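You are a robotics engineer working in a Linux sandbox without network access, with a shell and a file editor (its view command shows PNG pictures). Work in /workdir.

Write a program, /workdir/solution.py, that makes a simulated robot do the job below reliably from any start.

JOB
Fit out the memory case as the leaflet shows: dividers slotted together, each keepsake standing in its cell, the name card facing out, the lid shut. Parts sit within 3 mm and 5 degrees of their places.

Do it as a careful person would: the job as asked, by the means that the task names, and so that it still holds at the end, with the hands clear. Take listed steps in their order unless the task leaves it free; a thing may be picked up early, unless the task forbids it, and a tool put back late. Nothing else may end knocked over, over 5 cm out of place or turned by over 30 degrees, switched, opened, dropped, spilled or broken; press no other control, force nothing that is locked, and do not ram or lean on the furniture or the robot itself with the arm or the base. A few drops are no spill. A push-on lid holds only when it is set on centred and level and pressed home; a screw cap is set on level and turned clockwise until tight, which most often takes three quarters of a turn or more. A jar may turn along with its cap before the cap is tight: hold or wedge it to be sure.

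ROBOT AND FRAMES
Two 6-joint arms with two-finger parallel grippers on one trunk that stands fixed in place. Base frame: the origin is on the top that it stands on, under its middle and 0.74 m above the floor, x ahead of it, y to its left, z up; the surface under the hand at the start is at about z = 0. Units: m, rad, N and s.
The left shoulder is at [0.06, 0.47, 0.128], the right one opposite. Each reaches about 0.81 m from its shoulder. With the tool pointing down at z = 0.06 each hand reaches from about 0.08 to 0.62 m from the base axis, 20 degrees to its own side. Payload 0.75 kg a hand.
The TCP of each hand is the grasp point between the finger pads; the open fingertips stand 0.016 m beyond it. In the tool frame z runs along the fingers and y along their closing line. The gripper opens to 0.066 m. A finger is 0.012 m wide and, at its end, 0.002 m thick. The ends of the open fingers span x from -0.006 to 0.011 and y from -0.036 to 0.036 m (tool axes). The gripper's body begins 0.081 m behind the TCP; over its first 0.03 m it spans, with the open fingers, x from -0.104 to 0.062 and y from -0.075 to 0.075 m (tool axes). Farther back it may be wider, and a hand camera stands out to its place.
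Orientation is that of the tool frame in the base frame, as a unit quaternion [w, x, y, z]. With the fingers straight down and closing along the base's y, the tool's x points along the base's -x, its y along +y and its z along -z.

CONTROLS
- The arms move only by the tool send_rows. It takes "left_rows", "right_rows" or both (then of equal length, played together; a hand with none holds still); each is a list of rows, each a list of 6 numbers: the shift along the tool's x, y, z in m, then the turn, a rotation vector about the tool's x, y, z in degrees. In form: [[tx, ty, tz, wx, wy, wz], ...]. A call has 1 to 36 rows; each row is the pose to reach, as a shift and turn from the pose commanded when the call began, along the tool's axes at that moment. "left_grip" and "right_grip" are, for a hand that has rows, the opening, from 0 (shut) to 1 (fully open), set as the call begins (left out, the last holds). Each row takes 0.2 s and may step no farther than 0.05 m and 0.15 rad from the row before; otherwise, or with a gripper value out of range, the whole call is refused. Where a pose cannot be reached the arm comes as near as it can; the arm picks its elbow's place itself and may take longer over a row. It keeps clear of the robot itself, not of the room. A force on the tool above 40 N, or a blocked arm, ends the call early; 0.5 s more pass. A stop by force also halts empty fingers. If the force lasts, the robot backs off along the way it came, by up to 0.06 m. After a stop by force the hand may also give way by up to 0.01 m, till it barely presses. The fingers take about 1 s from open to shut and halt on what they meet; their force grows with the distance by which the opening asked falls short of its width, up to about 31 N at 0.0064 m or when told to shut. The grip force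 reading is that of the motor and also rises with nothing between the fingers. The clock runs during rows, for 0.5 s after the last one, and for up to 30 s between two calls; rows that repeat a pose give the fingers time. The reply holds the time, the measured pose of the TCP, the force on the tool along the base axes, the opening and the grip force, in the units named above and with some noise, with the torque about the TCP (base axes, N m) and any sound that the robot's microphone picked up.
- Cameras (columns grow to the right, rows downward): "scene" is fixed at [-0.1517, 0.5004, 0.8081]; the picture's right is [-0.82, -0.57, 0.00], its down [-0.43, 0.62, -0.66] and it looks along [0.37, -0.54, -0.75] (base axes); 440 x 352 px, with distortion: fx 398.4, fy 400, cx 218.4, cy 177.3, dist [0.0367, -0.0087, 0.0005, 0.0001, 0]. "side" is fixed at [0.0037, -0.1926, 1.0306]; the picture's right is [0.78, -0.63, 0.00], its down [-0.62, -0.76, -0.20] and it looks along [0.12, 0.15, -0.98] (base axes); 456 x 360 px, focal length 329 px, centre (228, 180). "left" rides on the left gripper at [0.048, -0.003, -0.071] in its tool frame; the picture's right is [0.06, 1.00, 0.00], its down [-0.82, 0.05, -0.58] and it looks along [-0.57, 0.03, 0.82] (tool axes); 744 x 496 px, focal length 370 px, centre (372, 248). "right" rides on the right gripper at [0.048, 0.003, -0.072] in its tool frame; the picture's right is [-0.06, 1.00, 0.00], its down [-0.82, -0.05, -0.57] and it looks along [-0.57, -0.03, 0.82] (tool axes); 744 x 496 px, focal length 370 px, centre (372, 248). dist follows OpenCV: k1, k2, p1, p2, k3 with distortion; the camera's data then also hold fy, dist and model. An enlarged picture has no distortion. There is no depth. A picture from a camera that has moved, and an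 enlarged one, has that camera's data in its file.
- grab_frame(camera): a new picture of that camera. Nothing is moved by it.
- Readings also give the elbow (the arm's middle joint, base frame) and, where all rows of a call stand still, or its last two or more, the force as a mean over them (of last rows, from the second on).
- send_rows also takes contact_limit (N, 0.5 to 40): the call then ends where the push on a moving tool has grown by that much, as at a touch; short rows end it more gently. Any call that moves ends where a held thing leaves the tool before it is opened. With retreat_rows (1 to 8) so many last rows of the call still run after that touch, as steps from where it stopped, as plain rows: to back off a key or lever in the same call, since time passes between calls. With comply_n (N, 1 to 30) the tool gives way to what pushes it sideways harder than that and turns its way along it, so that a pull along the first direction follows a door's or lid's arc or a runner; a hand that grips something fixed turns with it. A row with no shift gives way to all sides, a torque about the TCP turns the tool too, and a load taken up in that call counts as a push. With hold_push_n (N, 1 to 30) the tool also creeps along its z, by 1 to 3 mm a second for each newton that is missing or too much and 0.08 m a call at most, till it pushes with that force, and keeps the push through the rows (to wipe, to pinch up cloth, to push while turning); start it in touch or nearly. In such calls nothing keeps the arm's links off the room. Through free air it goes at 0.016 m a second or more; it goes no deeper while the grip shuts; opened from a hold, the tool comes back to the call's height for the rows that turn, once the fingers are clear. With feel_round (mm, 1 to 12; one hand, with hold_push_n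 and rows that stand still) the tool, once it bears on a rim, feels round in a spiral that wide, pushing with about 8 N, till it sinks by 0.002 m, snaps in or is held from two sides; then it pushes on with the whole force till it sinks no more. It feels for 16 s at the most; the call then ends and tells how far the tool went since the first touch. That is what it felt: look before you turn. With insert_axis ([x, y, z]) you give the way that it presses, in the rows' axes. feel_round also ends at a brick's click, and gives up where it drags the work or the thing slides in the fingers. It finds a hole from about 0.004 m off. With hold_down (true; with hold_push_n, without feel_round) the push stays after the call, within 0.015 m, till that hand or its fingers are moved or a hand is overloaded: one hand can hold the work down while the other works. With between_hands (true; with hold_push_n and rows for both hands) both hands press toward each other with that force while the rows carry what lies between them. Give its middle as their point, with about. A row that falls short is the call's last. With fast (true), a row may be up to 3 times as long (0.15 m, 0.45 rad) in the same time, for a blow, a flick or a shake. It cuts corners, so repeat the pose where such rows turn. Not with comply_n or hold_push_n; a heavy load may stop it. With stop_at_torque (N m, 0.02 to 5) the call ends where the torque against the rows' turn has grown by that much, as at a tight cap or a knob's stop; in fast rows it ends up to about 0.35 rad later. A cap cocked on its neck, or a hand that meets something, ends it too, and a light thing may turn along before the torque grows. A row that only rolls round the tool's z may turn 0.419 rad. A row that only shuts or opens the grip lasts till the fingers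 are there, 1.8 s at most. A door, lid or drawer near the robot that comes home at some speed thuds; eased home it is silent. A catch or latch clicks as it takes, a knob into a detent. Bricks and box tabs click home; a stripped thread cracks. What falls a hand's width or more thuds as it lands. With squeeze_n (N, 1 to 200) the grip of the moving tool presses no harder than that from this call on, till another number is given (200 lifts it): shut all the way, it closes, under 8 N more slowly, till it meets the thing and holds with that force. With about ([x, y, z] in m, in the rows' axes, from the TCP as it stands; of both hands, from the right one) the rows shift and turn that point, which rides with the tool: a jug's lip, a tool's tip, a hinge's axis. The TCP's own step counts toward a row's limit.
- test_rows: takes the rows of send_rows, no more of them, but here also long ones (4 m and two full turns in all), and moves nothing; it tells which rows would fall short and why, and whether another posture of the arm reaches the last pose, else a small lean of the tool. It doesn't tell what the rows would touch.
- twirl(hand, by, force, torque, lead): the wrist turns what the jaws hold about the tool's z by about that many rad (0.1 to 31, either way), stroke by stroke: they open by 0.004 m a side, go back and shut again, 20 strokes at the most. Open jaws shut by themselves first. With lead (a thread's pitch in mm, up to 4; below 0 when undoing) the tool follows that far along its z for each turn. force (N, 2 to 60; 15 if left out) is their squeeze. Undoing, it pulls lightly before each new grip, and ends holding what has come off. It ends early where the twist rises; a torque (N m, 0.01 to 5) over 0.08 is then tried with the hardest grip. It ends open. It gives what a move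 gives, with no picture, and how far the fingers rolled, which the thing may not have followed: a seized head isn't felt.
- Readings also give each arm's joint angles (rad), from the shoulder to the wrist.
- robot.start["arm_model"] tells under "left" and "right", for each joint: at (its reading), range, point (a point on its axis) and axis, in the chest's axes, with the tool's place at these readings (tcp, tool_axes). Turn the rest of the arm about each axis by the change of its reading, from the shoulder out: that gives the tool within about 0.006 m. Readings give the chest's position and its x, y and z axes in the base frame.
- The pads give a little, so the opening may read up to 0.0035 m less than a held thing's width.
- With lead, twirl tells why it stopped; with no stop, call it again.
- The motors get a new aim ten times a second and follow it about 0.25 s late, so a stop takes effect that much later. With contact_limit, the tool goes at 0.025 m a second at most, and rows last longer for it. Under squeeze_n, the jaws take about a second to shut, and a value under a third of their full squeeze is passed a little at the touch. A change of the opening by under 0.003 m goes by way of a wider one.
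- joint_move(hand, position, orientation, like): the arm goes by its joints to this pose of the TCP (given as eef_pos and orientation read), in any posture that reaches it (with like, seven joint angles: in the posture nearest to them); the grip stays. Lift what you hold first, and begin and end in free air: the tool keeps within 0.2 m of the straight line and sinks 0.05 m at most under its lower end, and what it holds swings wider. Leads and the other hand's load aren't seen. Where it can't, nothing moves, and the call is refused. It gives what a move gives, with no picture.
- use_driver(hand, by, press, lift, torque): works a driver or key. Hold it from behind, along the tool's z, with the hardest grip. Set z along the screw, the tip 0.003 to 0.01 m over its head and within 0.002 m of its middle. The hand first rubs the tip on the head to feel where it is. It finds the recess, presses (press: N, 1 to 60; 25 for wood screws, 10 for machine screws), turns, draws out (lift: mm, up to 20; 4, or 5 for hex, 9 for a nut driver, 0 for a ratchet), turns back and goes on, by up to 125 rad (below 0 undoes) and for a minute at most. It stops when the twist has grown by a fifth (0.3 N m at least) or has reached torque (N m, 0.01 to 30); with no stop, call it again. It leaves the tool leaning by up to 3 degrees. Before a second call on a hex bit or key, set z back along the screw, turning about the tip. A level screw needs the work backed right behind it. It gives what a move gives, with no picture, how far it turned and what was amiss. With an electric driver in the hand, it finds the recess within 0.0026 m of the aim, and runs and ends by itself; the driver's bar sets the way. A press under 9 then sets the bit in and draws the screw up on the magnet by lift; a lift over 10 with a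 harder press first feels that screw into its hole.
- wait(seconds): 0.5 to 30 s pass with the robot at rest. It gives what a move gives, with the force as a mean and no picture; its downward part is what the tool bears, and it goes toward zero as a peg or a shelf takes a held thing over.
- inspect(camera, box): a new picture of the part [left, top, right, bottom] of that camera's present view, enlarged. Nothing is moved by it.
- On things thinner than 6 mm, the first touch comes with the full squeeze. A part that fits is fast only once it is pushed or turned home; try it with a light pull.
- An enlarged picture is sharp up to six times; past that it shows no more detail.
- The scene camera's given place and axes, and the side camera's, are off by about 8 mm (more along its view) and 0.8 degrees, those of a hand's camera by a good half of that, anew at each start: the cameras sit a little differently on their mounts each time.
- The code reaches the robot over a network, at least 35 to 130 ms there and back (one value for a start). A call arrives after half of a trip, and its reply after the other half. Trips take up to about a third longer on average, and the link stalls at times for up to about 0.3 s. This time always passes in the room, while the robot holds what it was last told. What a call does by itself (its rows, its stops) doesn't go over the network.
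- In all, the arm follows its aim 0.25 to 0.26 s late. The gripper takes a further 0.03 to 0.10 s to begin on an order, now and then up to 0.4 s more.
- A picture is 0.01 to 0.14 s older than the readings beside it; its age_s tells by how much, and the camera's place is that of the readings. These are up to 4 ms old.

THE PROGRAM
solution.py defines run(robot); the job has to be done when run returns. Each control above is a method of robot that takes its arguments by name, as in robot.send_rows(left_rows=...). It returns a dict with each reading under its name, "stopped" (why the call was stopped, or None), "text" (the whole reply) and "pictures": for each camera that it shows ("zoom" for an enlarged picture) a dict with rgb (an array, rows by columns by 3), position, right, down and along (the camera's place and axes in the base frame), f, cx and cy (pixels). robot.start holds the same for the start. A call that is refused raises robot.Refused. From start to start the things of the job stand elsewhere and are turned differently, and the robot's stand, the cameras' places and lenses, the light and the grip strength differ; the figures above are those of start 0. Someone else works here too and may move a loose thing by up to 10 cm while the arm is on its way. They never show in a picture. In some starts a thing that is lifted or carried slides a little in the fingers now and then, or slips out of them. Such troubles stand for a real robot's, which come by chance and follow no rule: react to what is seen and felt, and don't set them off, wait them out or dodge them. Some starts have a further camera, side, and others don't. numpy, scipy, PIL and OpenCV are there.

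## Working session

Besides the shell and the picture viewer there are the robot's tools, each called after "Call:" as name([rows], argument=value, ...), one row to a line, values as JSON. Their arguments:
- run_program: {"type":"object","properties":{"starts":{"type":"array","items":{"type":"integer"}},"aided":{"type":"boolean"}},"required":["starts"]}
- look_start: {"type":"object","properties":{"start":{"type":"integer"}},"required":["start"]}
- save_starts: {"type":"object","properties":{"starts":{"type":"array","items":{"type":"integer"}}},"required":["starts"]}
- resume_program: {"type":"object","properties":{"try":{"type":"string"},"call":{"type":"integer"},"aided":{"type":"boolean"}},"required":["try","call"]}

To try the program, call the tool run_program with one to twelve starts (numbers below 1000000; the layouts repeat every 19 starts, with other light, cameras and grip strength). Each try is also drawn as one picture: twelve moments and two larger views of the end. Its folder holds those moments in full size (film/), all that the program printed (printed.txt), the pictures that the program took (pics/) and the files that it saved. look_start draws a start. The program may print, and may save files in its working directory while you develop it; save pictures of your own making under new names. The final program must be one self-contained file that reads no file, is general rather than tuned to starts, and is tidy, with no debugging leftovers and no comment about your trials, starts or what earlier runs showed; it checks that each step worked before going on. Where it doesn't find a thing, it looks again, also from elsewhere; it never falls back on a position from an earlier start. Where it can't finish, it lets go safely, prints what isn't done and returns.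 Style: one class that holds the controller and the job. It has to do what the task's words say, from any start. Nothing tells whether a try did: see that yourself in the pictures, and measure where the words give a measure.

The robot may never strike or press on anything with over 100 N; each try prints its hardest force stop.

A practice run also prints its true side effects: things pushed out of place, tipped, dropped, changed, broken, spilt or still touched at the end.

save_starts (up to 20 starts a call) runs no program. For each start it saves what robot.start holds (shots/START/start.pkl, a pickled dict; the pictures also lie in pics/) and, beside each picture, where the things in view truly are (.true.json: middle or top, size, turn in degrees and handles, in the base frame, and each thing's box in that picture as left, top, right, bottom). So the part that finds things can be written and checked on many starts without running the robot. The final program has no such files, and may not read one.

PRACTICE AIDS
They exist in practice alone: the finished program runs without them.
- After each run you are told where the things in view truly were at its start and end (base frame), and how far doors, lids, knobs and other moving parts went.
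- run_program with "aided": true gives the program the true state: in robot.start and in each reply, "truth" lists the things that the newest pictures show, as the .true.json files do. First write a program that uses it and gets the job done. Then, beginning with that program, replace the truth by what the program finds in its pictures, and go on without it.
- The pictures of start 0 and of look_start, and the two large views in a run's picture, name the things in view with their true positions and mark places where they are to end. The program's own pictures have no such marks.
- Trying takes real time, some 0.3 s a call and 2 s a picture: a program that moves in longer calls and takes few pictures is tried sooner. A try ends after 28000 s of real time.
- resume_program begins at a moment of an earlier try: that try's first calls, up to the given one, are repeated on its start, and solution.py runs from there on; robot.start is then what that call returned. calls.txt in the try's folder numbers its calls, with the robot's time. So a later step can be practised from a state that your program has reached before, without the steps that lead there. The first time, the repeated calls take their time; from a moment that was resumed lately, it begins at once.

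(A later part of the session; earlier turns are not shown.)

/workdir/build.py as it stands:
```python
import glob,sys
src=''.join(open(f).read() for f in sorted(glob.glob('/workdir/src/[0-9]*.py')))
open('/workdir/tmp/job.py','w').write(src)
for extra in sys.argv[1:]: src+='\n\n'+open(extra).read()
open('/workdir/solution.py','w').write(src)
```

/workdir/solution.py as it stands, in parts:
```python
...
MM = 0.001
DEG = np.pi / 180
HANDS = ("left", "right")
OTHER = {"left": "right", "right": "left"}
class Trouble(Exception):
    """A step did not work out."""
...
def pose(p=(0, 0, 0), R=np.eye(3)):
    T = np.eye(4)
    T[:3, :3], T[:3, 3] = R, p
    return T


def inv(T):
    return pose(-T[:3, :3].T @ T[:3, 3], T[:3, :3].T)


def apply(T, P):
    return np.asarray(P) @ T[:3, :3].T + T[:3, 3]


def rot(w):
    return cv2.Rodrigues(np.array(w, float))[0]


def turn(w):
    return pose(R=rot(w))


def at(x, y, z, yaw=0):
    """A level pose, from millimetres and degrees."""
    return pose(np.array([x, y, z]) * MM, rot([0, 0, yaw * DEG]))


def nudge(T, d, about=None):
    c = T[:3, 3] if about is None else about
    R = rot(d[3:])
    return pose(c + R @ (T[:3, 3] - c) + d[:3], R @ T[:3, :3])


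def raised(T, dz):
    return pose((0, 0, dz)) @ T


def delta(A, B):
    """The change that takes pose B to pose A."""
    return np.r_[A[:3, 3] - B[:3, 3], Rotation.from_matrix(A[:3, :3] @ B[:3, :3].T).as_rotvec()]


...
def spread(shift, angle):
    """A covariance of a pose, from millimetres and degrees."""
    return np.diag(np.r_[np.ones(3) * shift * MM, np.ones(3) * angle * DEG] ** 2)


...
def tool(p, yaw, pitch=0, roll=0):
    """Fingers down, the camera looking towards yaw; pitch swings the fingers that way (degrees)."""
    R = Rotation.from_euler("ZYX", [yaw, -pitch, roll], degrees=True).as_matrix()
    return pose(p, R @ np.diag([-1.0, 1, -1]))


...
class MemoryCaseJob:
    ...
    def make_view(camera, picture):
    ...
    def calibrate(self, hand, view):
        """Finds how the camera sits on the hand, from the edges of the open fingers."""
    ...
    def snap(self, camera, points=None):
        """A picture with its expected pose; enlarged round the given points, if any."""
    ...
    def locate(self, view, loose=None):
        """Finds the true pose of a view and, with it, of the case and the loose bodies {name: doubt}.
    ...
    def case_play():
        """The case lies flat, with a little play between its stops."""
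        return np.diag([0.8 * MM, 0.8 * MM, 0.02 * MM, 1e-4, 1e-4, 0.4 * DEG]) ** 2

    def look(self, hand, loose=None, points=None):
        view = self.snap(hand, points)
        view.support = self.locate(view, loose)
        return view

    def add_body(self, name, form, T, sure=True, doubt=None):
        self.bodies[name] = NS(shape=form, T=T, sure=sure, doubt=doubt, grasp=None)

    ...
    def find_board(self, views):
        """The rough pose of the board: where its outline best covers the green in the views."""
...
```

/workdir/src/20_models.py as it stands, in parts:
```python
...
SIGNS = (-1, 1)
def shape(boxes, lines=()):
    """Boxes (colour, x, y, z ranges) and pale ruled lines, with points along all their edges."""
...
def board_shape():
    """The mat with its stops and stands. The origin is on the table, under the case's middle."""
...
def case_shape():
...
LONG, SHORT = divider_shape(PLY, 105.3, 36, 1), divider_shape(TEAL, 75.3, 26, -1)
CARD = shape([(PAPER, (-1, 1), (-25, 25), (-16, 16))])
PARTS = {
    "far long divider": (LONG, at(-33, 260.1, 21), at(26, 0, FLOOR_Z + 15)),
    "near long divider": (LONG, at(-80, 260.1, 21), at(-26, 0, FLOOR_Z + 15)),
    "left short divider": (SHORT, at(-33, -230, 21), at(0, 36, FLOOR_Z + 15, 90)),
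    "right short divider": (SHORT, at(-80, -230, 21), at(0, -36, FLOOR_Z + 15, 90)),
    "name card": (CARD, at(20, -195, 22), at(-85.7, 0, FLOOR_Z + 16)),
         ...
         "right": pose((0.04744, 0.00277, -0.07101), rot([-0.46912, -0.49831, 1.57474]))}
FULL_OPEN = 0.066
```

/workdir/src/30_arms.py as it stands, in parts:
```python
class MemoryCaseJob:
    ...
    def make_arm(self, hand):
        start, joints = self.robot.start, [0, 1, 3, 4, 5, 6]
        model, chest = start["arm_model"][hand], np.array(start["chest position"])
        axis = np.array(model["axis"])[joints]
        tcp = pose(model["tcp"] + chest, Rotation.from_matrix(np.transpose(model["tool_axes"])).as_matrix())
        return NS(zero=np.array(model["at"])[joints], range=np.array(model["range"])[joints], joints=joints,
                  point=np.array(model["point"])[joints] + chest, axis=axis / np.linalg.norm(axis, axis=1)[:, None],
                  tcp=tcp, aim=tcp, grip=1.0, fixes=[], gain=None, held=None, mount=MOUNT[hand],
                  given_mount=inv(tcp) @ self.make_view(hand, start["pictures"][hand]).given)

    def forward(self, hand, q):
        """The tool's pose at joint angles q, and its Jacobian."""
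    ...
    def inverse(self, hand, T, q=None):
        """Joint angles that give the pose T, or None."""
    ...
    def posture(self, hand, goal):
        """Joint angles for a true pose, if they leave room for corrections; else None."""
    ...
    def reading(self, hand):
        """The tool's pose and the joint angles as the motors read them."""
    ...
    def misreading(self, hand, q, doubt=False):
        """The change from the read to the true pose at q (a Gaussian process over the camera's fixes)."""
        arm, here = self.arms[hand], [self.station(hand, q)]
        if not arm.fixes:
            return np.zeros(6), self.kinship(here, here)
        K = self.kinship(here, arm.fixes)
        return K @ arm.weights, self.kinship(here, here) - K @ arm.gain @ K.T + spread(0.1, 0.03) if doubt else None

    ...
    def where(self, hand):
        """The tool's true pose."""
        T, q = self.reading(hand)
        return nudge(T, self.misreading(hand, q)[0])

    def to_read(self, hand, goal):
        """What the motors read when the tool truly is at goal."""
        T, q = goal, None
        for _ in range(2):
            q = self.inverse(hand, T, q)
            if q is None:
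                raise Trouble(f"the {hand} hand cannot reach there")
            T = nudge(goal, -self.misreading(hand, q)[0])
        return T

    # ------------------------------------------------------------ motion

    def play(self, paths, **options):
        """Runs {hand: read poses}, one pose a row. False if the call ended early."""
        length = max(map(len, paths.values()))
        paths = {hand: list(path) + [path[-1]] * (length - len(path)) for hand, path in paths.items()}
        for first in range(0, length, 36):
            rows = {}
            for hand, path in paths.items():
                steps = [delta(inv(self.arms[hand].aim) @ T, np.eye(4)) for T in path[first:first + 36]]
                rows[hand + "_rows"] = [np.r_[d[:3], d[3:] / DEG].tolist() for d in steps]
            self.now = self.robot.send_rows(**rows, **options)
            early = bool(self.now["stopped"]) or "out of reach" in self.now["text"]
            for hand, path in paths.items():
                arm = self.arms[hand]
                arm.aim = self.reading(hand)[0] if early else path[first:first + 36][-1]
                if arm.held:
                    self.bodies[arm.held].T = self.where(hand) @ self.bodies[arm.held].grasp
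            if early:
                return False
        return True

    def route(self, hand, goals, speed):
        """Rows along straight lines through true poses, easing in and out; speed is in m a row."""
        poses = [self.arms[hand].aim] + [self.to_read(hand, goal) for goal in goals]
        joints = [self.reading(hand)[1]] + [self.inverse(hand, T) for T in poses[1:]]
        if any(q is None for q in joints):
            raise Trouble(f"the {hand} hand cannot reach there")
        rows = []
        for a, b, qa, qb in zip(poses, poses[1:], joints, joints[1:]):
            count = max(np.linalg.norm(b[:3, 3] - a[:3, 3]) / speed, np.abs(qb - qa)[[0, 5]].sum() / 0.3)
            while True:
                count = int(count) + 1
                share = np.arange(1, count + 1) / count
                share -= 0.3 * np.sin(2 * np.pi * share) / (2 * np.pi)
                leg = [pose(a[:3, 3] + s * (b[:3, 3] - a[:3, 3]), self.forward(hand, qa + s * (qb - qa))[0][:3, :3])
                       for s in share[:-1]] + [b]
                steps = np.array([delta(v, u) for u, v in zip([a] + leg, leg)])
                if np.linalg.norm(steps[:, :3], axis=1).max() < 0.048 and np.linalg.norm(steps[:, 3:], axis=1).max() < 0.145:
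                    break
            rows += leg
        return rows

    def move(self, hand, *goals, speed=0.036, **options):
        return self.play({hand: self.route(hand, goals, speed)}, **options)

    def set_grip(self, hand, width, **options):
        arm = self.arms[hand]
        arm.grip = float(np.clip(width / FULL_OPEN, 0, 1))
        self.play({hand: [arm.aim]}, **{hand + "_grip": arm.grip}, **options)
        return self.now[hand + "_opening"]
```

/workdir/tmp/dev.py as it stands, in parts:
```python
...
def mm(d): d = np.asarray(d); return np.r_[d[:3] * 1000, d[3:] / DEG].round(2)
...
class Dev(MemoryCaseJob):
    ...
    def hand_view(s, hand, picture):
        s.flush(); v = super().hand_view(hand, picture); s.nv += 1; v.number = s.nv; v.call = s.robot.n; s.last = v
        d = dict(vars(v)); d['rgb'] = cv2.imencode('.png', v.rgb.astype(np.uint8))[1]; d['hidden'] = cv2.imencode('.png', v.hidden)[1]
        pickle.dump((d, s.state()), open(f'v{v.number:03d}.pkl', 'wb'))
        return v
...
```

View /workdir/tmp/a.png

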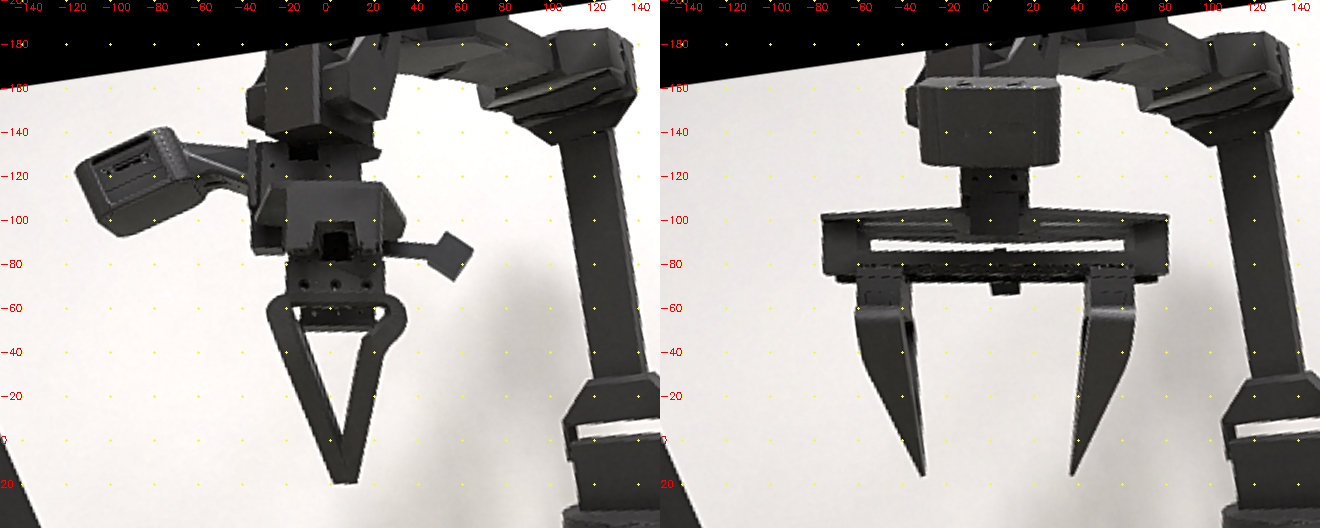

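View /workdir/tmp/b.png

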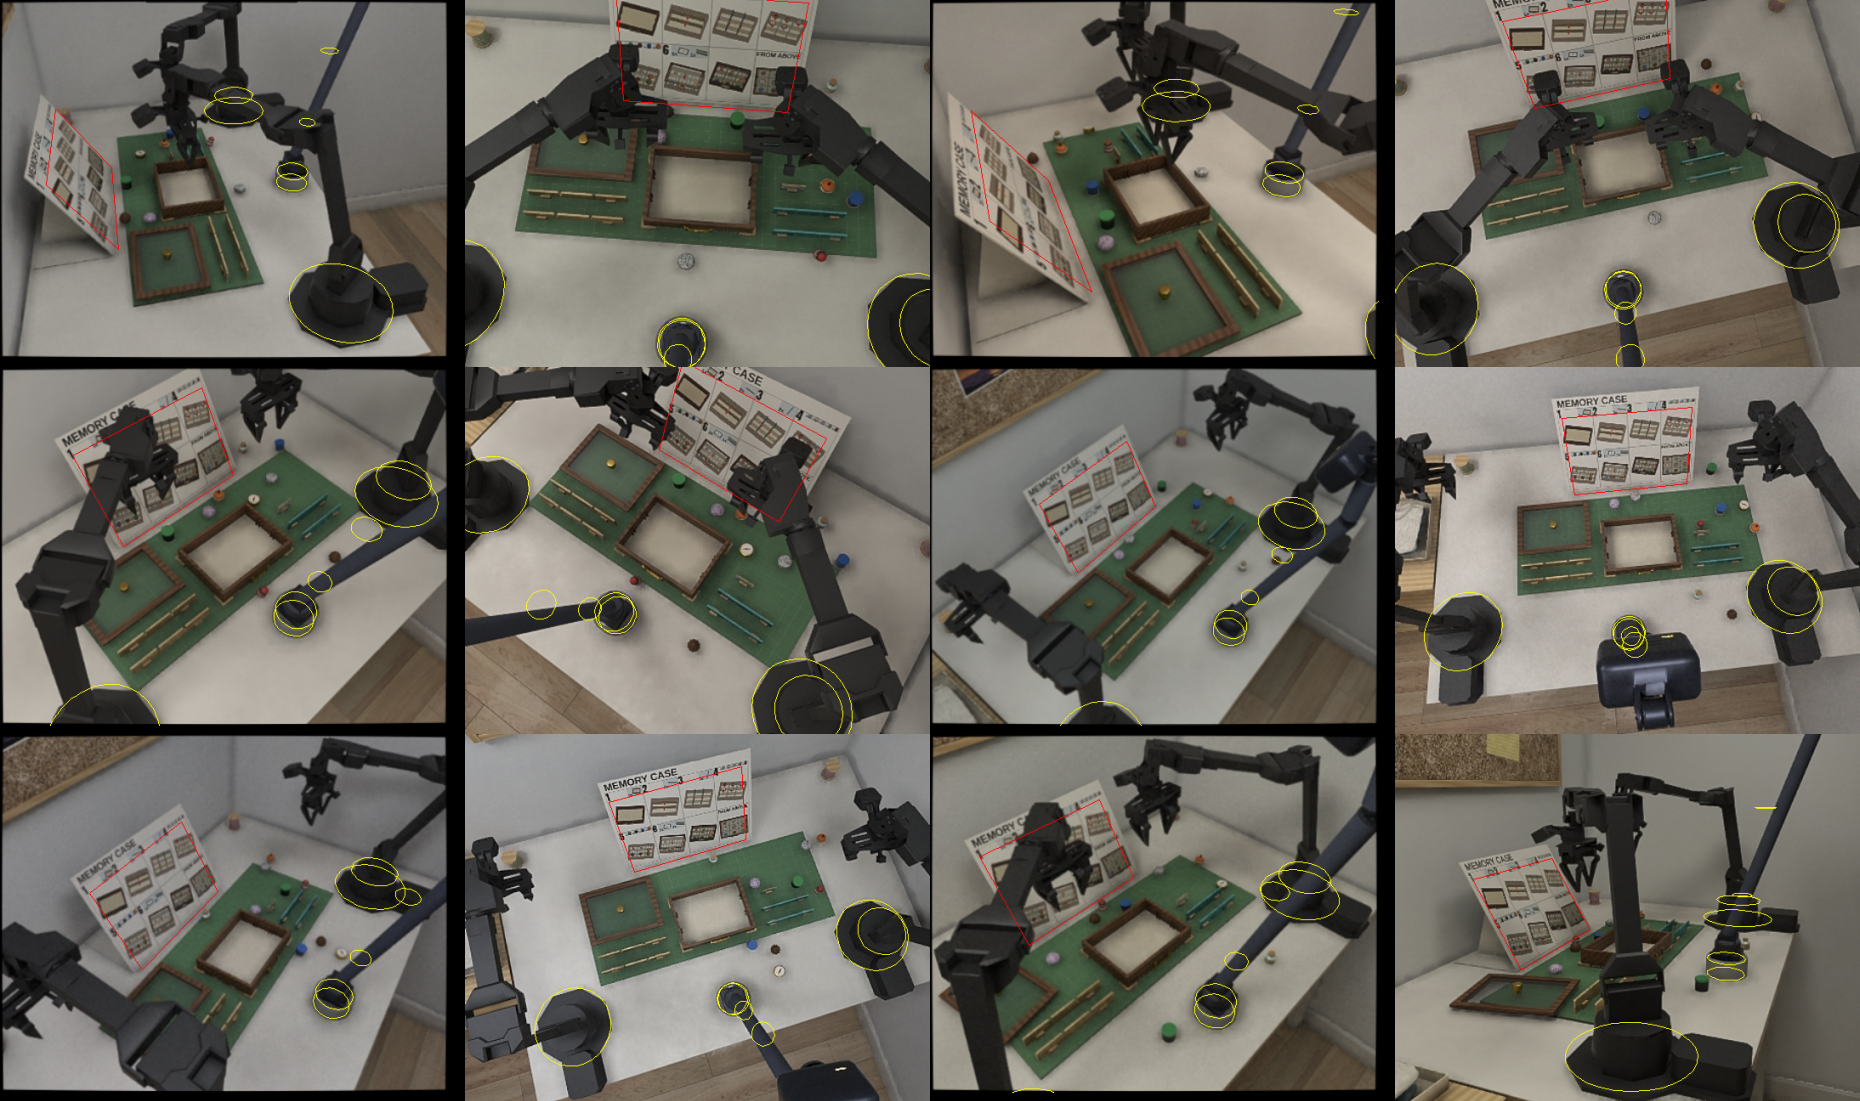

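```bash
cd /workdir
python3 - <<'E'
s=open('src/30_arms.py').read()
s=s[:s.index('    # ------------------------------------------------------------ motion')]
s=s.replace("""                  given_mount=""","""                  sag=np.array([0, -7, 2, 0, 0, 0]) * 1e-3, stick=np.array([5, 11, 6, 1.5, 1.5, 3.5]) * 1e-3,
                  given_mount=""")
s+='''    # ------------------------------------------------------------ motion

    def play(self, hand, aims, **options):
        """Runs commanded poses, one a row. False if the arm stopped short."""
        arm = self.arms[hand]
        for first in range(0, len(aims), 36):
            steps = [delta(inv(arm.aim) @ T, np.eye(4)) for T in aims[first:first + 36]]
            rows = [np.r_[d[:3], d[3:] / DEG].tolist() for d in steps]
            self.now = self.robot.send_rows(**{hand + "_rows": rows}, **options)
            short = bool(self.now["stopped"]) or "out of reach" in self.now["text"]
            arm.aim = self.forward(hand, self.reading(hand)[1] + arm.sag)[0] if short else aims[first:first + 36][-1]
            if arm.held:
                self.bodies[arm.held].T = self.where(hand) @ self.bodies[arm.held].grasp
            if short:
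                return False
        return True

    def route(self, hand, goals, speed):
        """Joint angles along straight lines through true poses, easing in and out; speed is in m a row."""
        a, qa = self.reading(hand)
        path = [qa]
        for goal in goals:
            b = self.to_read(hand, goal)
            qb = self.inverse(hand, b)
            count = int(max(np.linalg.norm(b[:3, 3] - a[:3, 3]) / speed, np.abs(qb - qa)[[0, 5]].max() / 0.16,
                            np.linalg.norm(delta(b, a)[3:]) / 0.1)) + 1
            share = np.arange(1, count + 1) / count
            for s in share - 0.25 * np.sin(2 * np.pi * share) / (2 * np.pi):
                between = pose(a[:3, 3] + s * (b[:3, 3] - a[:3, 3]), self.forward(hand, qa + s * (qb - qa))[0][:3, :3])
                q = self.inverse(hand, between, path[-1])
                path.append(qa + s * (qb - qa) if q is None else q)
            a, qa = b, qb
        return np.array(path)

    def follow(self, hand, path, free=True, **options):
        """Leads the joints along a path, aiming ahead of each by its friction; in free air, learns that friction."""
        arm, aims = self.arms[hand], []
        way = np.clip(np.diff(path, axis=0) / 0.0015, -1, 1)
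        lead = path[1:] + arm.sag + way * arm.stick
        for q in lead:
            last = aims[-1] if aims else arm.aim
            d = delta(self.forward(hand, q)[0], last)
            count = int(max(np.linalg.norm(d[:3]) / 0.049, np.linalg.norm(d[3:]) / 0.148)) + 1
            aims += [nudge(last, d * (i + 1) / count) for i in range(count)]
        done = self.play(hand, aims, **options)
        if done and free:
            miss = np.clip(path[-1] - self.reading(hand)[1], -0.012, 0.012)
            arm.sag = arm.sag + (0.45 if len(path) > 3 else 0.25) * miss
            arm.stick = np.clip(arm.stick + 0.12 * way[-1] * miss, 0.0005, 0.02)
        return done

    def move(self, hand, *goals, speed=0.034, **options):
        return self.follow(hand, self.route(hand, goals, speed), **options)

    def settle(self, hand, goal, within=0.7 * MM, tries=5):
        """Corrects in small steps until the tool is at goal."""
        for _ in range(tries):
            error = delta(goal, self.where(hand)) * [1, 1, 0.6, 0.04, 0.04, 0.04]
            if np.linalg.norm(error) < within:
                break
            self.move(hand, goal)

    def set_grip(self, hand, width, **options):
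        arm = self.arms[hand]
        arm.grip = float(np.clip(width / FULL_OPEN, 0, 1))
        self.play(hand, [arm.aim], **{hand + "_grip": arm.grip}, **options)
        return self.now[hand + "_opening"]

    # ------------------------------------------------------------ keeping clear

    def hull(self, hand, T, q, width):
        """Balls (x, y, z, radius) that stand for the fingers, the gripper and the forearm."""
        arm = self.arms[hand]
        fingers = np.vstack([(FINGER_HULL + [0, width / 2, 0, 0]) * [1, s, 1, 1] for s in SIGNS])
        balls = np.vstack([fingers, GRIPPER_HULL])
        elbow = arm.point[2]
        for i in (1, 0):
            elbow = rot(arm.axis[i] * (q[i] - arm.zero[i])) @ (elbow - arm.point[i]) + arm.point[i]
        forearm = np.linspace(apply(T, [0, 0, -0.2]), elbow, 7)
        return np.vstack([np.c_[apply(T, balls[:, :3]), balls[:, 3]], np.c_[forearm, np.full(7, 0.045)]])

    def room(self, balls, ignore=()):
        """The least distance from the balls to the things on the table, the leaflet and the robot's feet."""
        P, radius = balls[:, :3], balls[:, 3]

        def to_boxes(T, lo, hi):
            out = np.abs(apply(inv(T), P)[:, None] - (lo + hi) / 2) - (hi - lo) / 2
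            return (np.linalg.norm(np.maximum(out, 0), axis=2) + np.minimum(out.max(2), 0)).min(1)

        def to_drum(centre, r, top):
            return np.maximum(np.linalg.norm(P[:, :2] - centre, axis=1) - r, P[:, 2] - top)
        gaps = [to_boxes(body.T, body.shape.lo, body.shape.hi) for name, body in self.bodies.items() if name not in ignore]
        gaps.append(to_boxes(self.bodies["board"].T @ LEAFLET, *LEAFLET_BOX) - 8 * MM)
        gaps += [to_drum([0, 0], 0.053, 0.09), to_drum(np.outer(P[:, 2] - 0.07, [-0.3, 0]), 0.035, 1)]
        for arm in self.arms.values():
            gaps += [to_drum(arm.point[0, :2], 0.115, 0.025), to_drum(arm.point[0, :2], 0.078, 0.16)]
        return (np.min(gaps, 0) - radius).min()

    def apart(self, balls, others):
        return (np.linalg.norm(balls[:, None, :3] - others[:, :3], axis=2) - balls[:, 3:] - others[:, 3]).min()

    def present_hull(self, hand):
        return self.hull(hand, self.where(hand), self.reading(hand)[1], self.now[hand + "_opening"])

    def travel(self, hand, goal, height=0.10, speed=0.034):
        """Goes up to a safe height, across by the clearest of a few ways, and down to goal."""
        arm, here = self.arms[hand], self.where(hand)
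        other, width = self.present_hull(OTHER[hand]), self.now[hand + "_opening"]
        first, last = ([raised(T, height - T[2, 3])] * int(T[2, 3] < height - 0.004) for T in (here, goal))
        if np.linalg.norm(goal[:2, 3] - here[:2, 3]) < 0.012 and np.linalg.norm(delta(goal, here)[3:]) < 0.2:
            first = last = []
        a, b = ([here] + first)[-1], (last + [goal])[0]
        half = self.forward(hand, (self.reading(hand)[1] + self.inverse(hand, self.to_read(hand, b))) / 2)[0]
        middle = (a[:3, 3] + b[:3, 3]) / 2
        front = np.r_[self.bodies["board"].T[0, 3], middle[1:]]
        best = None
        for via in (None, half[:3, 3], front, front + [0, 0, 0.06], front + [0.07, 0, 0.03], middle + [0, 0, 0.1]):
            try:
                path = self.route(hand, first + ([] if via is None else [pose(via, half[:3, :3])]) + last + [goal], speed)
            except Trouble:
                continue
            gap = 0.02 if ((path > arm.range[:, 0]) & (path < arm.range[:, 1])).all() else -1
            for q in path[1:-1]:
                T = nudge(self.forward(hand, q)[0], self.misreading(hand, q)[0])
                if min(np.linalg.norm(T[:2, 3] - end[:2, 3]) for end in (here, goal)) > 0.012:
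                    balls = self.hull(hand, T, q, width)
                    gap = min(gap, self.room(balls, [arm.held]), self.apart(balls, other) - 0.01)
            if best is None or gap > best[0] + 0.002:
                best = gap, path
            if gap > 0.008:
                break
        if best is None or best[0] < -0.008 or not self.follow(hand, best[1]):
            raise Trouble(f"the {hand} hand has no clear way")

    def park(self, hand):
        """Puts the hand aside, in front of its own shoulder."""
        goal = tool(self.arms[hand].point[0] * [1, 0.96, 0] + [0.25, 0, 0.2], 0)
        if np.linalg.norm(self.where(hand)[:3, 3] - goal[:3, 3]) > 0.03:
            self.travel(hand, goal)

    def viewpoint(self, hand, target, bearing, distance, height, rise=8):
        """The tool pose from which the camera sees target that many degrees beyond its picture's middle."""
        T = tool((0, 0, 0), bearing, np.arctan2(distance, height) / DEG - 35 - rise)
        camera = target + [-distance * np.cos(bearing * DEG), -distance * np.sin(bearing * DEG), height]
        return pose(camera - apply(T, self.arms[hand].mount[:3, 3]), T[:3, :3])

    def bearing(self, hand, point):
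        """The direction from the hand's shoulder to a point, in degrees."""
        return np.angle(complex(*(point[:2] - self.arms[hand].point[0, :2])), deg=True)

    def vantage(self, hand, target, avoid, swing=0):
        """A pose from which this hand can watch target while the other hand fills the hulls in avoid."""
        natural = self.bearing(hand, target) * 0.85 + swing
        options = [(abs(off) / 400 + distance + abs(height - 0.17) / 3, natural + off, distance, height)
                   for off in range(-40, 41, 10) for distance in np.arange(0.18, 0.4, 0.02) for height in (0.13, 0.17, 0.21)]
        for _, bearing, distance, height in sorted(options):
            T = self.viewpoint(hand, target, bearing, distance, height)
            q = self.posture(hand, T)
            if q is not None:
                balls = self.hull(hand, T, q, FULL_OPEN)
                if self.room(balls) > 0.015 and self.apart(balls, np.vstack(avoid)) > 0.035:
                    return T
        raise Trouble(f"the {hand} hand finds no place to watch from")

'''
open('src/30_arms.py','w').write(s)
s=open('src/20_models.py').read()
s=s.replace('''FULL_OPEN = 0.066
''','''FULL_OPEN = 0.066
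# Balls (x, y, z, radius) along a finger's corners and round the rest of the gripper, in the tool frame.
FINGER_HULL = np.vstack([np.linspace(tip, root, 9) for tip, root in (
    ([0, 1, 14, 1], [-26, 8, -52, 1]), ([0, 1, 14, 1], [-26, 29, -52, 1]), ([4, 1, 14, 1], [0, 29, -52, 1]),
    ([8, 1, 14, 1], [26, 8, -52, 1]), ([8, 1, 14, 1], [26, 29, -52, 1]))]) * MM
GRIPPER_HULL = np.array([[0, y, -88, 28] for y in (-56, -20, 20, 56)]
                        + [[-86, 0, -118, 34], [-50, 0, -122, 20], [55, 0, -82, 14], [0, 0, -140, 40]]) * MM
# The leaflet's stand leans back from just behind the board.
LEAFLET = at(207, 8, 0) @ turn([0, 30 * DEG, 0])
LEAFLET_BOX = np.array([[[0, -208, 0]], [[150, 208, 320]]]) * MM
''')
open('src/20_models.py','w').write(s)
E
cat > src/50_parts.py <<'E'
    # ------------------------------------------------------------ dividers and card

    def survey_board(self):
        """Calibrates the hand cameras, finds the board and takes a first fix of both arms on it."""
        pictures = self.robot.start["pictures"]
        calibrated = {hand: self.calibrate(hand, self.make_view(hand, pictures[hand])) for hand in HANDS}
        board = self.find_board([self.hand_view(camera, picture) if camera in HANDS else self.make_view(camera, picture)
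                                 for camera, picture in pictures.items()])
        self.add_body("board", board_shape(), board)
        self.add_body("case", case_shape(), board, doubt=self.case_play())
        for name, (form, stand, _) in PARTS.items():
            self.add_body(name, form, board @ stand)
        for hand in HANDS:
            side = np.sign(self.arms[hand].point[0, 1])
            self.travel(hand, self.viewpoint(hand, apply(board, [0, 0.13 * side, 0]), -25 * side, 0.08, 0.27, rise=-8))
            view = self.snap(hand)
            if not calibrated[hand]:
                self.calibrate(hand, view)
                view = self.snap(hand)
            if self.locate(view) is None:
                raise Trouble("the board is not where it seemed to be")
            self.park(hand)

    def plan_part(self, name, depth):
        """Which hand takes a flat part, how it holds it, and the part's pose in the case."""
        part, seat = self.bodies[name], self.bodies["case"].T @ PARTS[name][2]
        options = []
        for hand in HANDS:
            for pitch in (0, 8, 14, 20, 26):
                for yaw in (90, -90):
                    for flip in (0,) if part.shape is CARD else (0, 180):
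                        hold = tool((0, 0, part.shape.hi[:, 2].max() - depth), yaw, pitch) @ at(-4, 0, -15)
                        goal = seat @ at(0, 0, 0, flip)
                        postures = [self.posture(hand, raised(T @ hold, up)) for T in (part.T, goal) for up in (0, 0.055)]
                        if all(q is not None for q in postures):
                            options.append((pitch / 10 + max(abs(q[5]) for q in postures), len(options), hand, hold, goal))
        if not options:
            raise Trouble(f"no hand can take the {name} to its place")
        return min(options)[2:]

    def take_part(self, hand, name, hold):
        part, arm = self.bodies[name], self.arms[hand]
        self.travel(hand, raised(part.T @ hold, 0.04))
        view = self.look(hand, {name: spread(1, 0.7)})
        if view.support is None or view.support[name][0] < 0.5:
            raise Trouble(f"the {name} is not in its stand")
        arm.grip = 0.3
        self.move(hand, raised(part.T @ hold, 0.026), **{hand + "_grip": arm.grip})
        self.settle(hand, raised(part.T @ hold, 0.026), 2 * MM)
        self.move(hand, part.T @ hold, speed=0.012)
        self.settle(hand, part.T @ hold)
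        width = self.set_grip(hand, 0)
        grasp = inv(self.where(hand)) @ part.T
        print("   grasp", width, self.now[hand + "_grasp_force"], mm(delta(grasp, inv(hold))))
        arm.held, part.grasp, part.sure = name, grasp, False
        self.move(hand, raised(self.where(hand), 0.02), speed=0.008, free=False)

    def watch(self, hand, name, doubt):
        """The other hand looks at the part that this hand holds. True if the part was seen."""
        part = self.bodies[name]
        corners = [[x, y, z] for x, y, z in np.array(np.meshgrid([-0.09, 0.09], [-0.12, 0.12], [0.01, 0.06])).reshape(3, -1).T]
        view = self.look(OTHER[hand], {name: doubt}, apply(self.bodies["case"].T, corners))
        if view.support is None or view.support[name][0] < 0.5:
            return False
        if self.arms[hand].held:
            part.grasp = inv(self.where(hand)) @ part.T
        return True

    def misfit(self, name, goal):
        """How far a flat part is from its goal: sideways at its worse end, lengthwise, and its lowest corner's height."""
        form, T = self.bodies[name].shape, inv(goal) @ self.bodies[name].T
        feet = np.array([[0, s * form.hi[:, 1].max(), form.lo[:, 2].min()] for s in SIGNS])
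        off = apply(T, feet) - feet
        print("      ", (off * 1000).round(1).tolist(), mm(delta(T, np.eye(4)))[3:], self.now["left_ft_force"], self.now["right_ft_force"])
        return np.abs(off[:, 0]).max(), abs(off[:, 1].mean()), off[:, 2].min()

    def lower_part(self, hand, name, goal, gates):
        part = self.bodies[name]

        def step(height, **options):
            return self.move(hand, raised(self.bodies["case"].T @ goal, height) @ inv(part.grasp), speed=0.006, **options)

        def state():
            self.watch(hand, name, part.doubt + spread(0.5, 0.5))
            return self.misfit(name, self.bodies["case"].T @ goal)
        for level, side_play, end_play in gates:
            print("   gate", level)
            for attempt in range(6):
                step(level + 2 * MM)
                side, end, height = state()
                if side < side_play and end < end_play and abs(height - level - 2 * MM) < 1.5 * MM:
                    break
            for attempt in range(8):
                print("   push")
                step(level - 5 * MM, free=False)
                side, end, height = state()
                if height < level - 2 * MM:
                    break
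        for attempt in range(4):
            print("   seat")
            step(-4 * MM, free=False)
            if state()[2] < 0.5 * MM:
                break

    def fit_part(self, name):
        gates = {id(LONG): [(38.5 * MM, 1.5 * MM, 0.4 * MM), (25.3 * MM, 0.6 * MM, 1 * MM)],
                 id(SHORT): [(38.5 * MM, 1.5 * MM, 0.4 * MM), (15 * MM, 1 * MM, 1 * MM)],
                 id(CARD): [(20.6 * MM, 0.6 * MM, 1 * MM)]}[id(self.bodies[name].shape)]
        part = self.bodies[name]
        hand, hold, goal = self.plan_part(name, 5 * MM if part.shape is CARD else 17 * MM)
        other = OTHER[hand]
        hover = raised(goal @ hold, 0.047)
        avoid = [self.hull(hand, T, self.posture(hand, T), 0.02) for T in (hover, goal @ hold)]
        self.take_part(hand, name, hold)
        self.travel(other, self.vantage(other, goal[:3, 3] + [0, 0, 0.02], avoid))
        self.travel(hand, hover, height=hover[2, 3] + 0.008, speed=0.025)
        before = part.grasp
        print("   seen", self.watch(hand, name, spread(3, 3)), mm(delta(part.grasp, before)))
        self.lower_part(hand, name, inv(self.bodies["case"].T) @ goal, gates)
        self.arms[hand].held = None
        self.set_grip(hand, 0.016)
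        self.move(hand, raised(self.where(hand), 0.05), speed=0.02)
        self.set_grip(hand, FULL_OPEN)
        self.watch(hand, name, spread(1, 1))
        self.misfit(name, goal)
        part.sure = True

E
cat > tmp/e3.py <<'E'
def main(j):
    j.survey_board()
    for n in list(PARTS):
        print(n, j.robot.n); j.stage=n
        if n=='left short divider': j.park('left')
        j.fit_part(n)
E
python3 build.py tmp/dev.py tmp/e3.py; python3 -c "import ast;ast.parse(open('solution.py').read())"
```

```text
(no output)
```

Call:
run_program(starts=[0,3])

```text
start 0: the program ran to its end; ended at 250 s after 234 calls; force stops 1, the hardest at 40 N; side effects: none; picture: runs/010_start0/film.png
truly, at the start (base frame, m): long divider middle [0.185, 0.245, 0.021], turned -90.0 degrees; short divider middle [0.185, -0.245, 0.021], turned -90.0 degrees; long divider middle [0.232, 0.245, 0.021], turned -90.0 degrees; short divider middle [0.232, -0.245, 0.021], turned -90.0 degrees; model lighthouse middle [0.137, -0.149, 0.018], turned 13.0 degrees; little sand jar middle [0.265, -0.319, 0.022], turned 72.0 degrees; sea urchin shell middle [0.402, 0.091, 0.017], turned -29.0 degrees; pocket compass middle [0.384, -0.34, 0.013], turned 33.0 degrees; beach pebble middle [0.138, 0.045, 0.012], turned 6.0 degrees; model buoy middle [0.163, -0.35, 0.021], turned 86.0 degrees; kite string reel middle [0.324, -0.279, 0.019], turned 2.0 degrees; larch cone middle [0.238, -0.383, 0.022], turned -100.0 degrees; green-topped film tub middle [0.064, 0.143, 0.015], turned -105.0 degrees; glazed lid middle [0.358, 0.25, 0.021], turned -90.0 degrees; seaside name card middle [0.285, -0.21, 0.022], turned -90.0 degrees; memory case middle [0.262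, -0.015, 0.028], turned -90.0 degrees
truly, at the end (base frame, m): long divider middle [0.236, -0.014, 0.026], turned -92.0 degrees; short divider middle [0.266, -0.046, 0.048], turned -172.0 degrees; long divider middle [0.307, -0.017, 0.032], turned -91.0 degrees; short divider middle [0.266, 0.024, 0.042], turned -176.0 degrees; model lighthouse middle [0.136, -0.149, 0.018], turned 13.0 degrees; little sand jar middle [0.265, -0.319, 0.022], turned 72.0 degrees; sea urchin shell middle [0.402, 0.091, 0.017], turned -29.0 degrees; pocket compass middle [0.384, -0.34, 0.013], turned 33.0 degrees; beach pebble middle [0.138, 0.045, 0.012], turned 7.0 degrees; model buoy middle [0.163, -0.35, 0.021], turned 86.0 degrees; kite string reel middle [0.324, -0.279, 0.019], turned 2.0 degrees; larch cone middle [0.238, -0.383, 0.022], turned -100.0 degrees; green-topped film tub middle [0.064, 0.143, 0.015], turned -105.0 degrees; glazed lid middle [0.358, 0.25, 0.021], turned -90.0 degrees; seaside name card middle [0.285, -0.21, 0.022], turned -90.0 degrees; memory case middle [0.263, -0.015, 0.028], turned -90.0 degrees
]] [ 4.2   1.5  -1.92] [-1.1, 1.8, 0.4] [-6.6, -8.1, 21.3]
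   push
       [[-7.2, 1.4, 19.9], [-0.8, 0.9, 30.0]] [ 3.91  2.16 -2.36] [-0.7, 1.6, 0.1] [-8.8, -9.1, 26.5]
   push
       [[-7.7, 1.2, 19.8], [0.3, 0.7, 28.6]] [ 3.38  1.99 -2.97] [1.0, 0.9, -0.9] [-7.4, -9.1, 26.9]
   push
       [[-6.8, 1.3, 18.8], [0.1, 0.9, 28.0]] [ 3.55  2.25 -2.53] [-1.5, 0.9, -0.3] [-6.9, -10.0, 26.4]
   push
       [[-6.8, 1.5, 18.6], [0.7, 1.1, 27.1]] [ 3.32  2.04 -2.8 ] [-0.5, 1.1, -0.5] [-6.3, -8.4, 24.7]
   push
       [[-6.5, 0.6, 17.9], [-1.1, 0.2, 27.9]] [ 3.86  2.06 -1.96] [-0.1, 0.3, 0.3] [-6.7, -8.6, 24.1]
   push
       [[-6.7, 0.6, 18.5], [-0.2, 0.3, 25.8]] [ 2.82  1.84 -2.45] [-0.1, 1.1, 0.4] [-8.0, -9.2, 25.2]
   push
       [[-4.3, -1.1, 22.6], [-3.4, -1.1, 25.5]] [ 1.13  1.45 -0.32] [-0.3, 1.2, 0.3] [-8.8, -8.5, 26.2]
   push
       [[-4.2, -1.3, 24.0], [-4.5, -1.4, 25.4]] [0.54 1.3  0.15] [-1.1, 1.4, 0.3] [-5.4, -3.0, 27.4]
   seat
   [call 223 ended early: stopped in row 5 (right hand): the force on the tool passed its limit at 40 N (the readings are from after the stop); the commanded pose is now the measured one ]
       [[-5.0, -1.5, 24.6], [-6.5, -1.5, 24.3]] [-0.12  2.39  0.58] [-0.6, -2.0, 0.0] [11.0, 12.2, 1.6]
   seat
       [[-3.8, -1.3, 24.0], [-7.5, -1.3, 24.8]] [0.29 2.78 1.41] [0.6, -0.1, 0.4] [9.5, 12.5, 29.4]
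   seat
       [[-3.5, -1.0, 23.6], [-8.8, -1.1, 24.7]] [0.35 2.94 2.03] [-0.7, -0.6, 0.0] [4.1, 7.4, 28.8]
   seat
       [[-4.2, -1.1, 23.6], [-9.6, -1.2, 24.7]] [0.35 3.12 2.07] [-0.1, 0.5, 0.0] [-5.1, -3.3, 27.9]
   [call 232 ended early: None right hand out of reach, approached as far as the arm can: row 4 (row 4: joint 5 at its end (1 is at the shoulder); short by 0.008 m and 0.0 rad) ]
       [[-3.5, 0.8, 18.1], [-11.6, 0.2, 29.1]] [4.18 0.58 3.1 ] [0.4, 0.1, 0.5] [5.7, 6.3, -1.4]
name card 234
Traceback (most recent call last):
  File "solution.py", line 988, in run
    try: main(j)
         ~~~~^^^
  File "solution.py", line 998, in main
    j.fit_part(n)
    ~~~~~~~~~~^^^
  File "solution.py", line 914, in fit_part
    self.take_part(hand, name, hold)
    ~~~~~~~~~~~~~~^^^^^^^^^^^^^^^^^^
  File "solution.py", line 843, in take_part
    self.travel(hand, raised(part.T @ hold, 0.04))
    ~~~~~~~~~~~^^^^^^^^^^^^^^^^^^^^^^^^^^^^^^^^^^^
  File "solution.py", line 444, in travel
    raise Trouble(f"the {hand} hand has no clear way")
<run_path>.Trouble: the right hand has no clear way

calls 234 views 92 robot time 250.3 real 561

start 3: the program ran to its end; ended at 94 s after 82 calls; force stops 0; side effects: mem long0 is still touched; picture: runs/010_start3/film.png
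truly, at the start (base frame, m): long divider middle [0.235, 0.195, 0.021], turned -90.0 degrees; short divider middle [0.235, -0.295, 0.021], turned -90.0 degrees; long divider middle [0.282, 0.195, 0.021], turned -90.0 degrees; short divider middle [0.282, -0.295, 0.021], turned -90.0 degrees; model lighthouse middle [0.341, -0.319, 0.022], turned 112.0 degrees; little sand jar middle [0.456, -0.427, 0.022], turned 152.0 degrees; sea urchin shell middle [0.462, 0.03, 0.017], turned 170.0 degrees; pocket compass middle [0.36, -0.446, 0.011], turned -102.0 degrees; beach pebble middle [0.159, -0.119, 0.01], turned 55.0 degrees; model buoy middle [0.462, -0.362, 0.021], turned 21.0 degrees; kite string reel middle [0.435, -0.153, 0.019], turned -119.0 degrees; larch cone middle [0.541, -0.356, 0.016], turned -167.0 degrees; green-topped film tub middle [0.439, -0.03, 0.021], turned -161.0 degrees; glazed lid middle [0.408, 0.2, 0.021], turned -90.0 degrees; seaside name card middle [0.335, -0.26, 0.022], turned -90.0 degrees; memory case middle [0.312, -0.065, 0.028], turned -90.0 degrees
truly, at the end (base frame, m): long divider middle [0.285, -0.069, 0.055], turned -91.0 degrees; short divider middle [0.235, -0.295, 0.021], turned -90.0 degrees; long divider middle [0.341, -0.065, 0.026], turned -90.0 degrees; short divider middle [0.282, -0.295, 0.021], turned -90.0 degrees; model lighthouse middle [0.341, -0.319, 0.022], turned 112.0 degrees; little sand jar middle [0.456, -0.427, 0.022], turned 152.0 degrees; sea urchin shell middle [0.462, 0.03, 0.017], turned 170.0 degrees; pocket compass middle [0.36, -0.446, 0.011], turned -102.0 degrees; beach pebble middle [0.159, -0.119, 0.01], turned 55.0 degrees; model buoy middle [0.462, -0.362, 0.021], turned 21.0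 degrees; kite string reel middle [0.435, -0.153, 0.019], turned -119.0 degrees; larch cone middle [0.541, -0.356, 0.016], turned -167.0 degrees; green-topped film tub middle [0.439, -0.03, 0.021], turned -161.0 degrees; glazed lid middle [0.408, 0.2, 0.021], turned -90.0 degrees; seaside name card middle [0.335, -0.26, 0.022], turned -90.0 degrees; memory case middle [0.312, -0.065, 0.028], turned -90.0 degrees
1.6, 0.2]
       [[1.1, -0.2, -2.2], [2.5, -0.2, -2.6]] [-0.09 -0.43 -0.38] [-4.7, 7.6, -0.9] [-0.8, -0.3, 0.5]
near long divider 52
   grasp 0.0032 33.1 [ 0.04 -0.08 -0.64  0.3  -0.25 -0.23]
   seen True [ 0.17  2.69  1.67  1.03  0.89 -0.83]
   gate 0.0385
       [[0.4, 0.5, 36.8], [-0.6, 0.4, 39.8]] [ 0.81 -0.13  0.28] [7.9, -15.4, 0.5] [2.8, 4.8, 1.5]
       [[0.0, -0.8, 41.1], [0.1, -0.8, 40.6]] [-0.15 -0.48 -0.03] [6.5, -16.1, 0.8] [1.7, 4.1, 1.1]
       [[-0.2, -0.4, 39.1], [0.2, -0.4, 39.1]] [-0.01 -0.12 -0.12] [-4.9, 7.9, 0.3] [2.7, 4.0, 0.5]
   push
       [[-0.9, -0.6, 35.3], [-0.7, -0.6, 35.0]] [-0.09  0.06 -0.05] [1.7, -3.2, 2.7] [1.7, 3.0, 1.7]
   gate 0.0253
       [[0.2, -1.6, 32.9], [-0.5, -2.0, 20.8]] [-3.31 -0.09  0.19] [-1.0, -0.8, 4.3] [1.8, 3.2, 0.2]
       [[0.2, -1.0, 33.0], [0.7, -1.3, 21.8]] [-3.05  0.03 -0.14] [-5.2, 13.2, -0.3] [2.3, 2.4, 0.5]
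       [[0.7, -2.3, 33.0], [0.4, -2.5, 22.5]] [-2.85 -0.19  0.09] [-5.5, 14.0, 0.1] [2.4, 1.8, 1.4]
       [[4.0, -1.7, 30.2], [3.2, -1.8, 26.3]] [-1.06  0.27  0.22] [-3.5, 9.5, 0.3] [1.6, 2.2, -0.4]
       [[3.5, 0.1, 27.6], [2.0, 0.1, 27.2]] [-0.11  0.38  0.41] [-2.1, 6.0, 1.7] [1.0, 2.7, -0.3]
       [[-1.1, -1.9, 34.0], [-0.8, -2.7, 16.1]] [-4.87  0.03 -0.09] [2.6, -5.6, -2.5] [0.9, 2.7, 0.7]
   push
Traceback (most recent call last):
  File "solution.py", line 988, in run
    try: main(j)
         ~~~~^^^
  File "solution.py", line 998, in main
    j.fit_part(n)
    ~~~~~~~~~~^^^
  File "solution.py", line 919, in fit_part
    self.lower_part(hand, name, inv(self.bodies["case"].T) @ goal, gates)
    ~~~~~~~~~~~~~~~^^^^^^^^^^^^^^^^^^^^^^^^^^^^^^^^^^^^^^^^^^^^^^^^^^^^^^
  File "solution.py", line 895, in lower_part
    step(level - 5 * MM, free=False)
    ~~~~^^^^^^^^^^^^^^^^^^^^^^^^^^^^
  File "solution.py", line 881, in step
    return self.move(hand, raised(self.bodies["case"].T @ goal, height) @ inv(part.grasp), speed=0.006, **options)
           ~~~~~~~~~^^^^^^^^^^^^^^^^^^^^^^^^^^^^^^^^^^^^^^^^^^^^^^^^^^^^^^^^^^^^^^^^^^^^^^^^^^^^^^^^^^^^^^^^^^^^^^
  File "solution.py", line 364, in move
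    return self.follow(hand, self.route(hand, goals, speed), **options)
                             ~~~~~~~~~~^^^^^^^^^^^^^^^^^^^^
  File "solution.py", line 334, in route
    b = self.to_read(hand, goal)
  File "solution.py", line 308, in to_read
    raise Trouble(f"the {hand} hand cannot reach there")
<run_path>.Trouble: the left hand cannot reach there

calls 82 views 34 robot time 94.2 real 170
```

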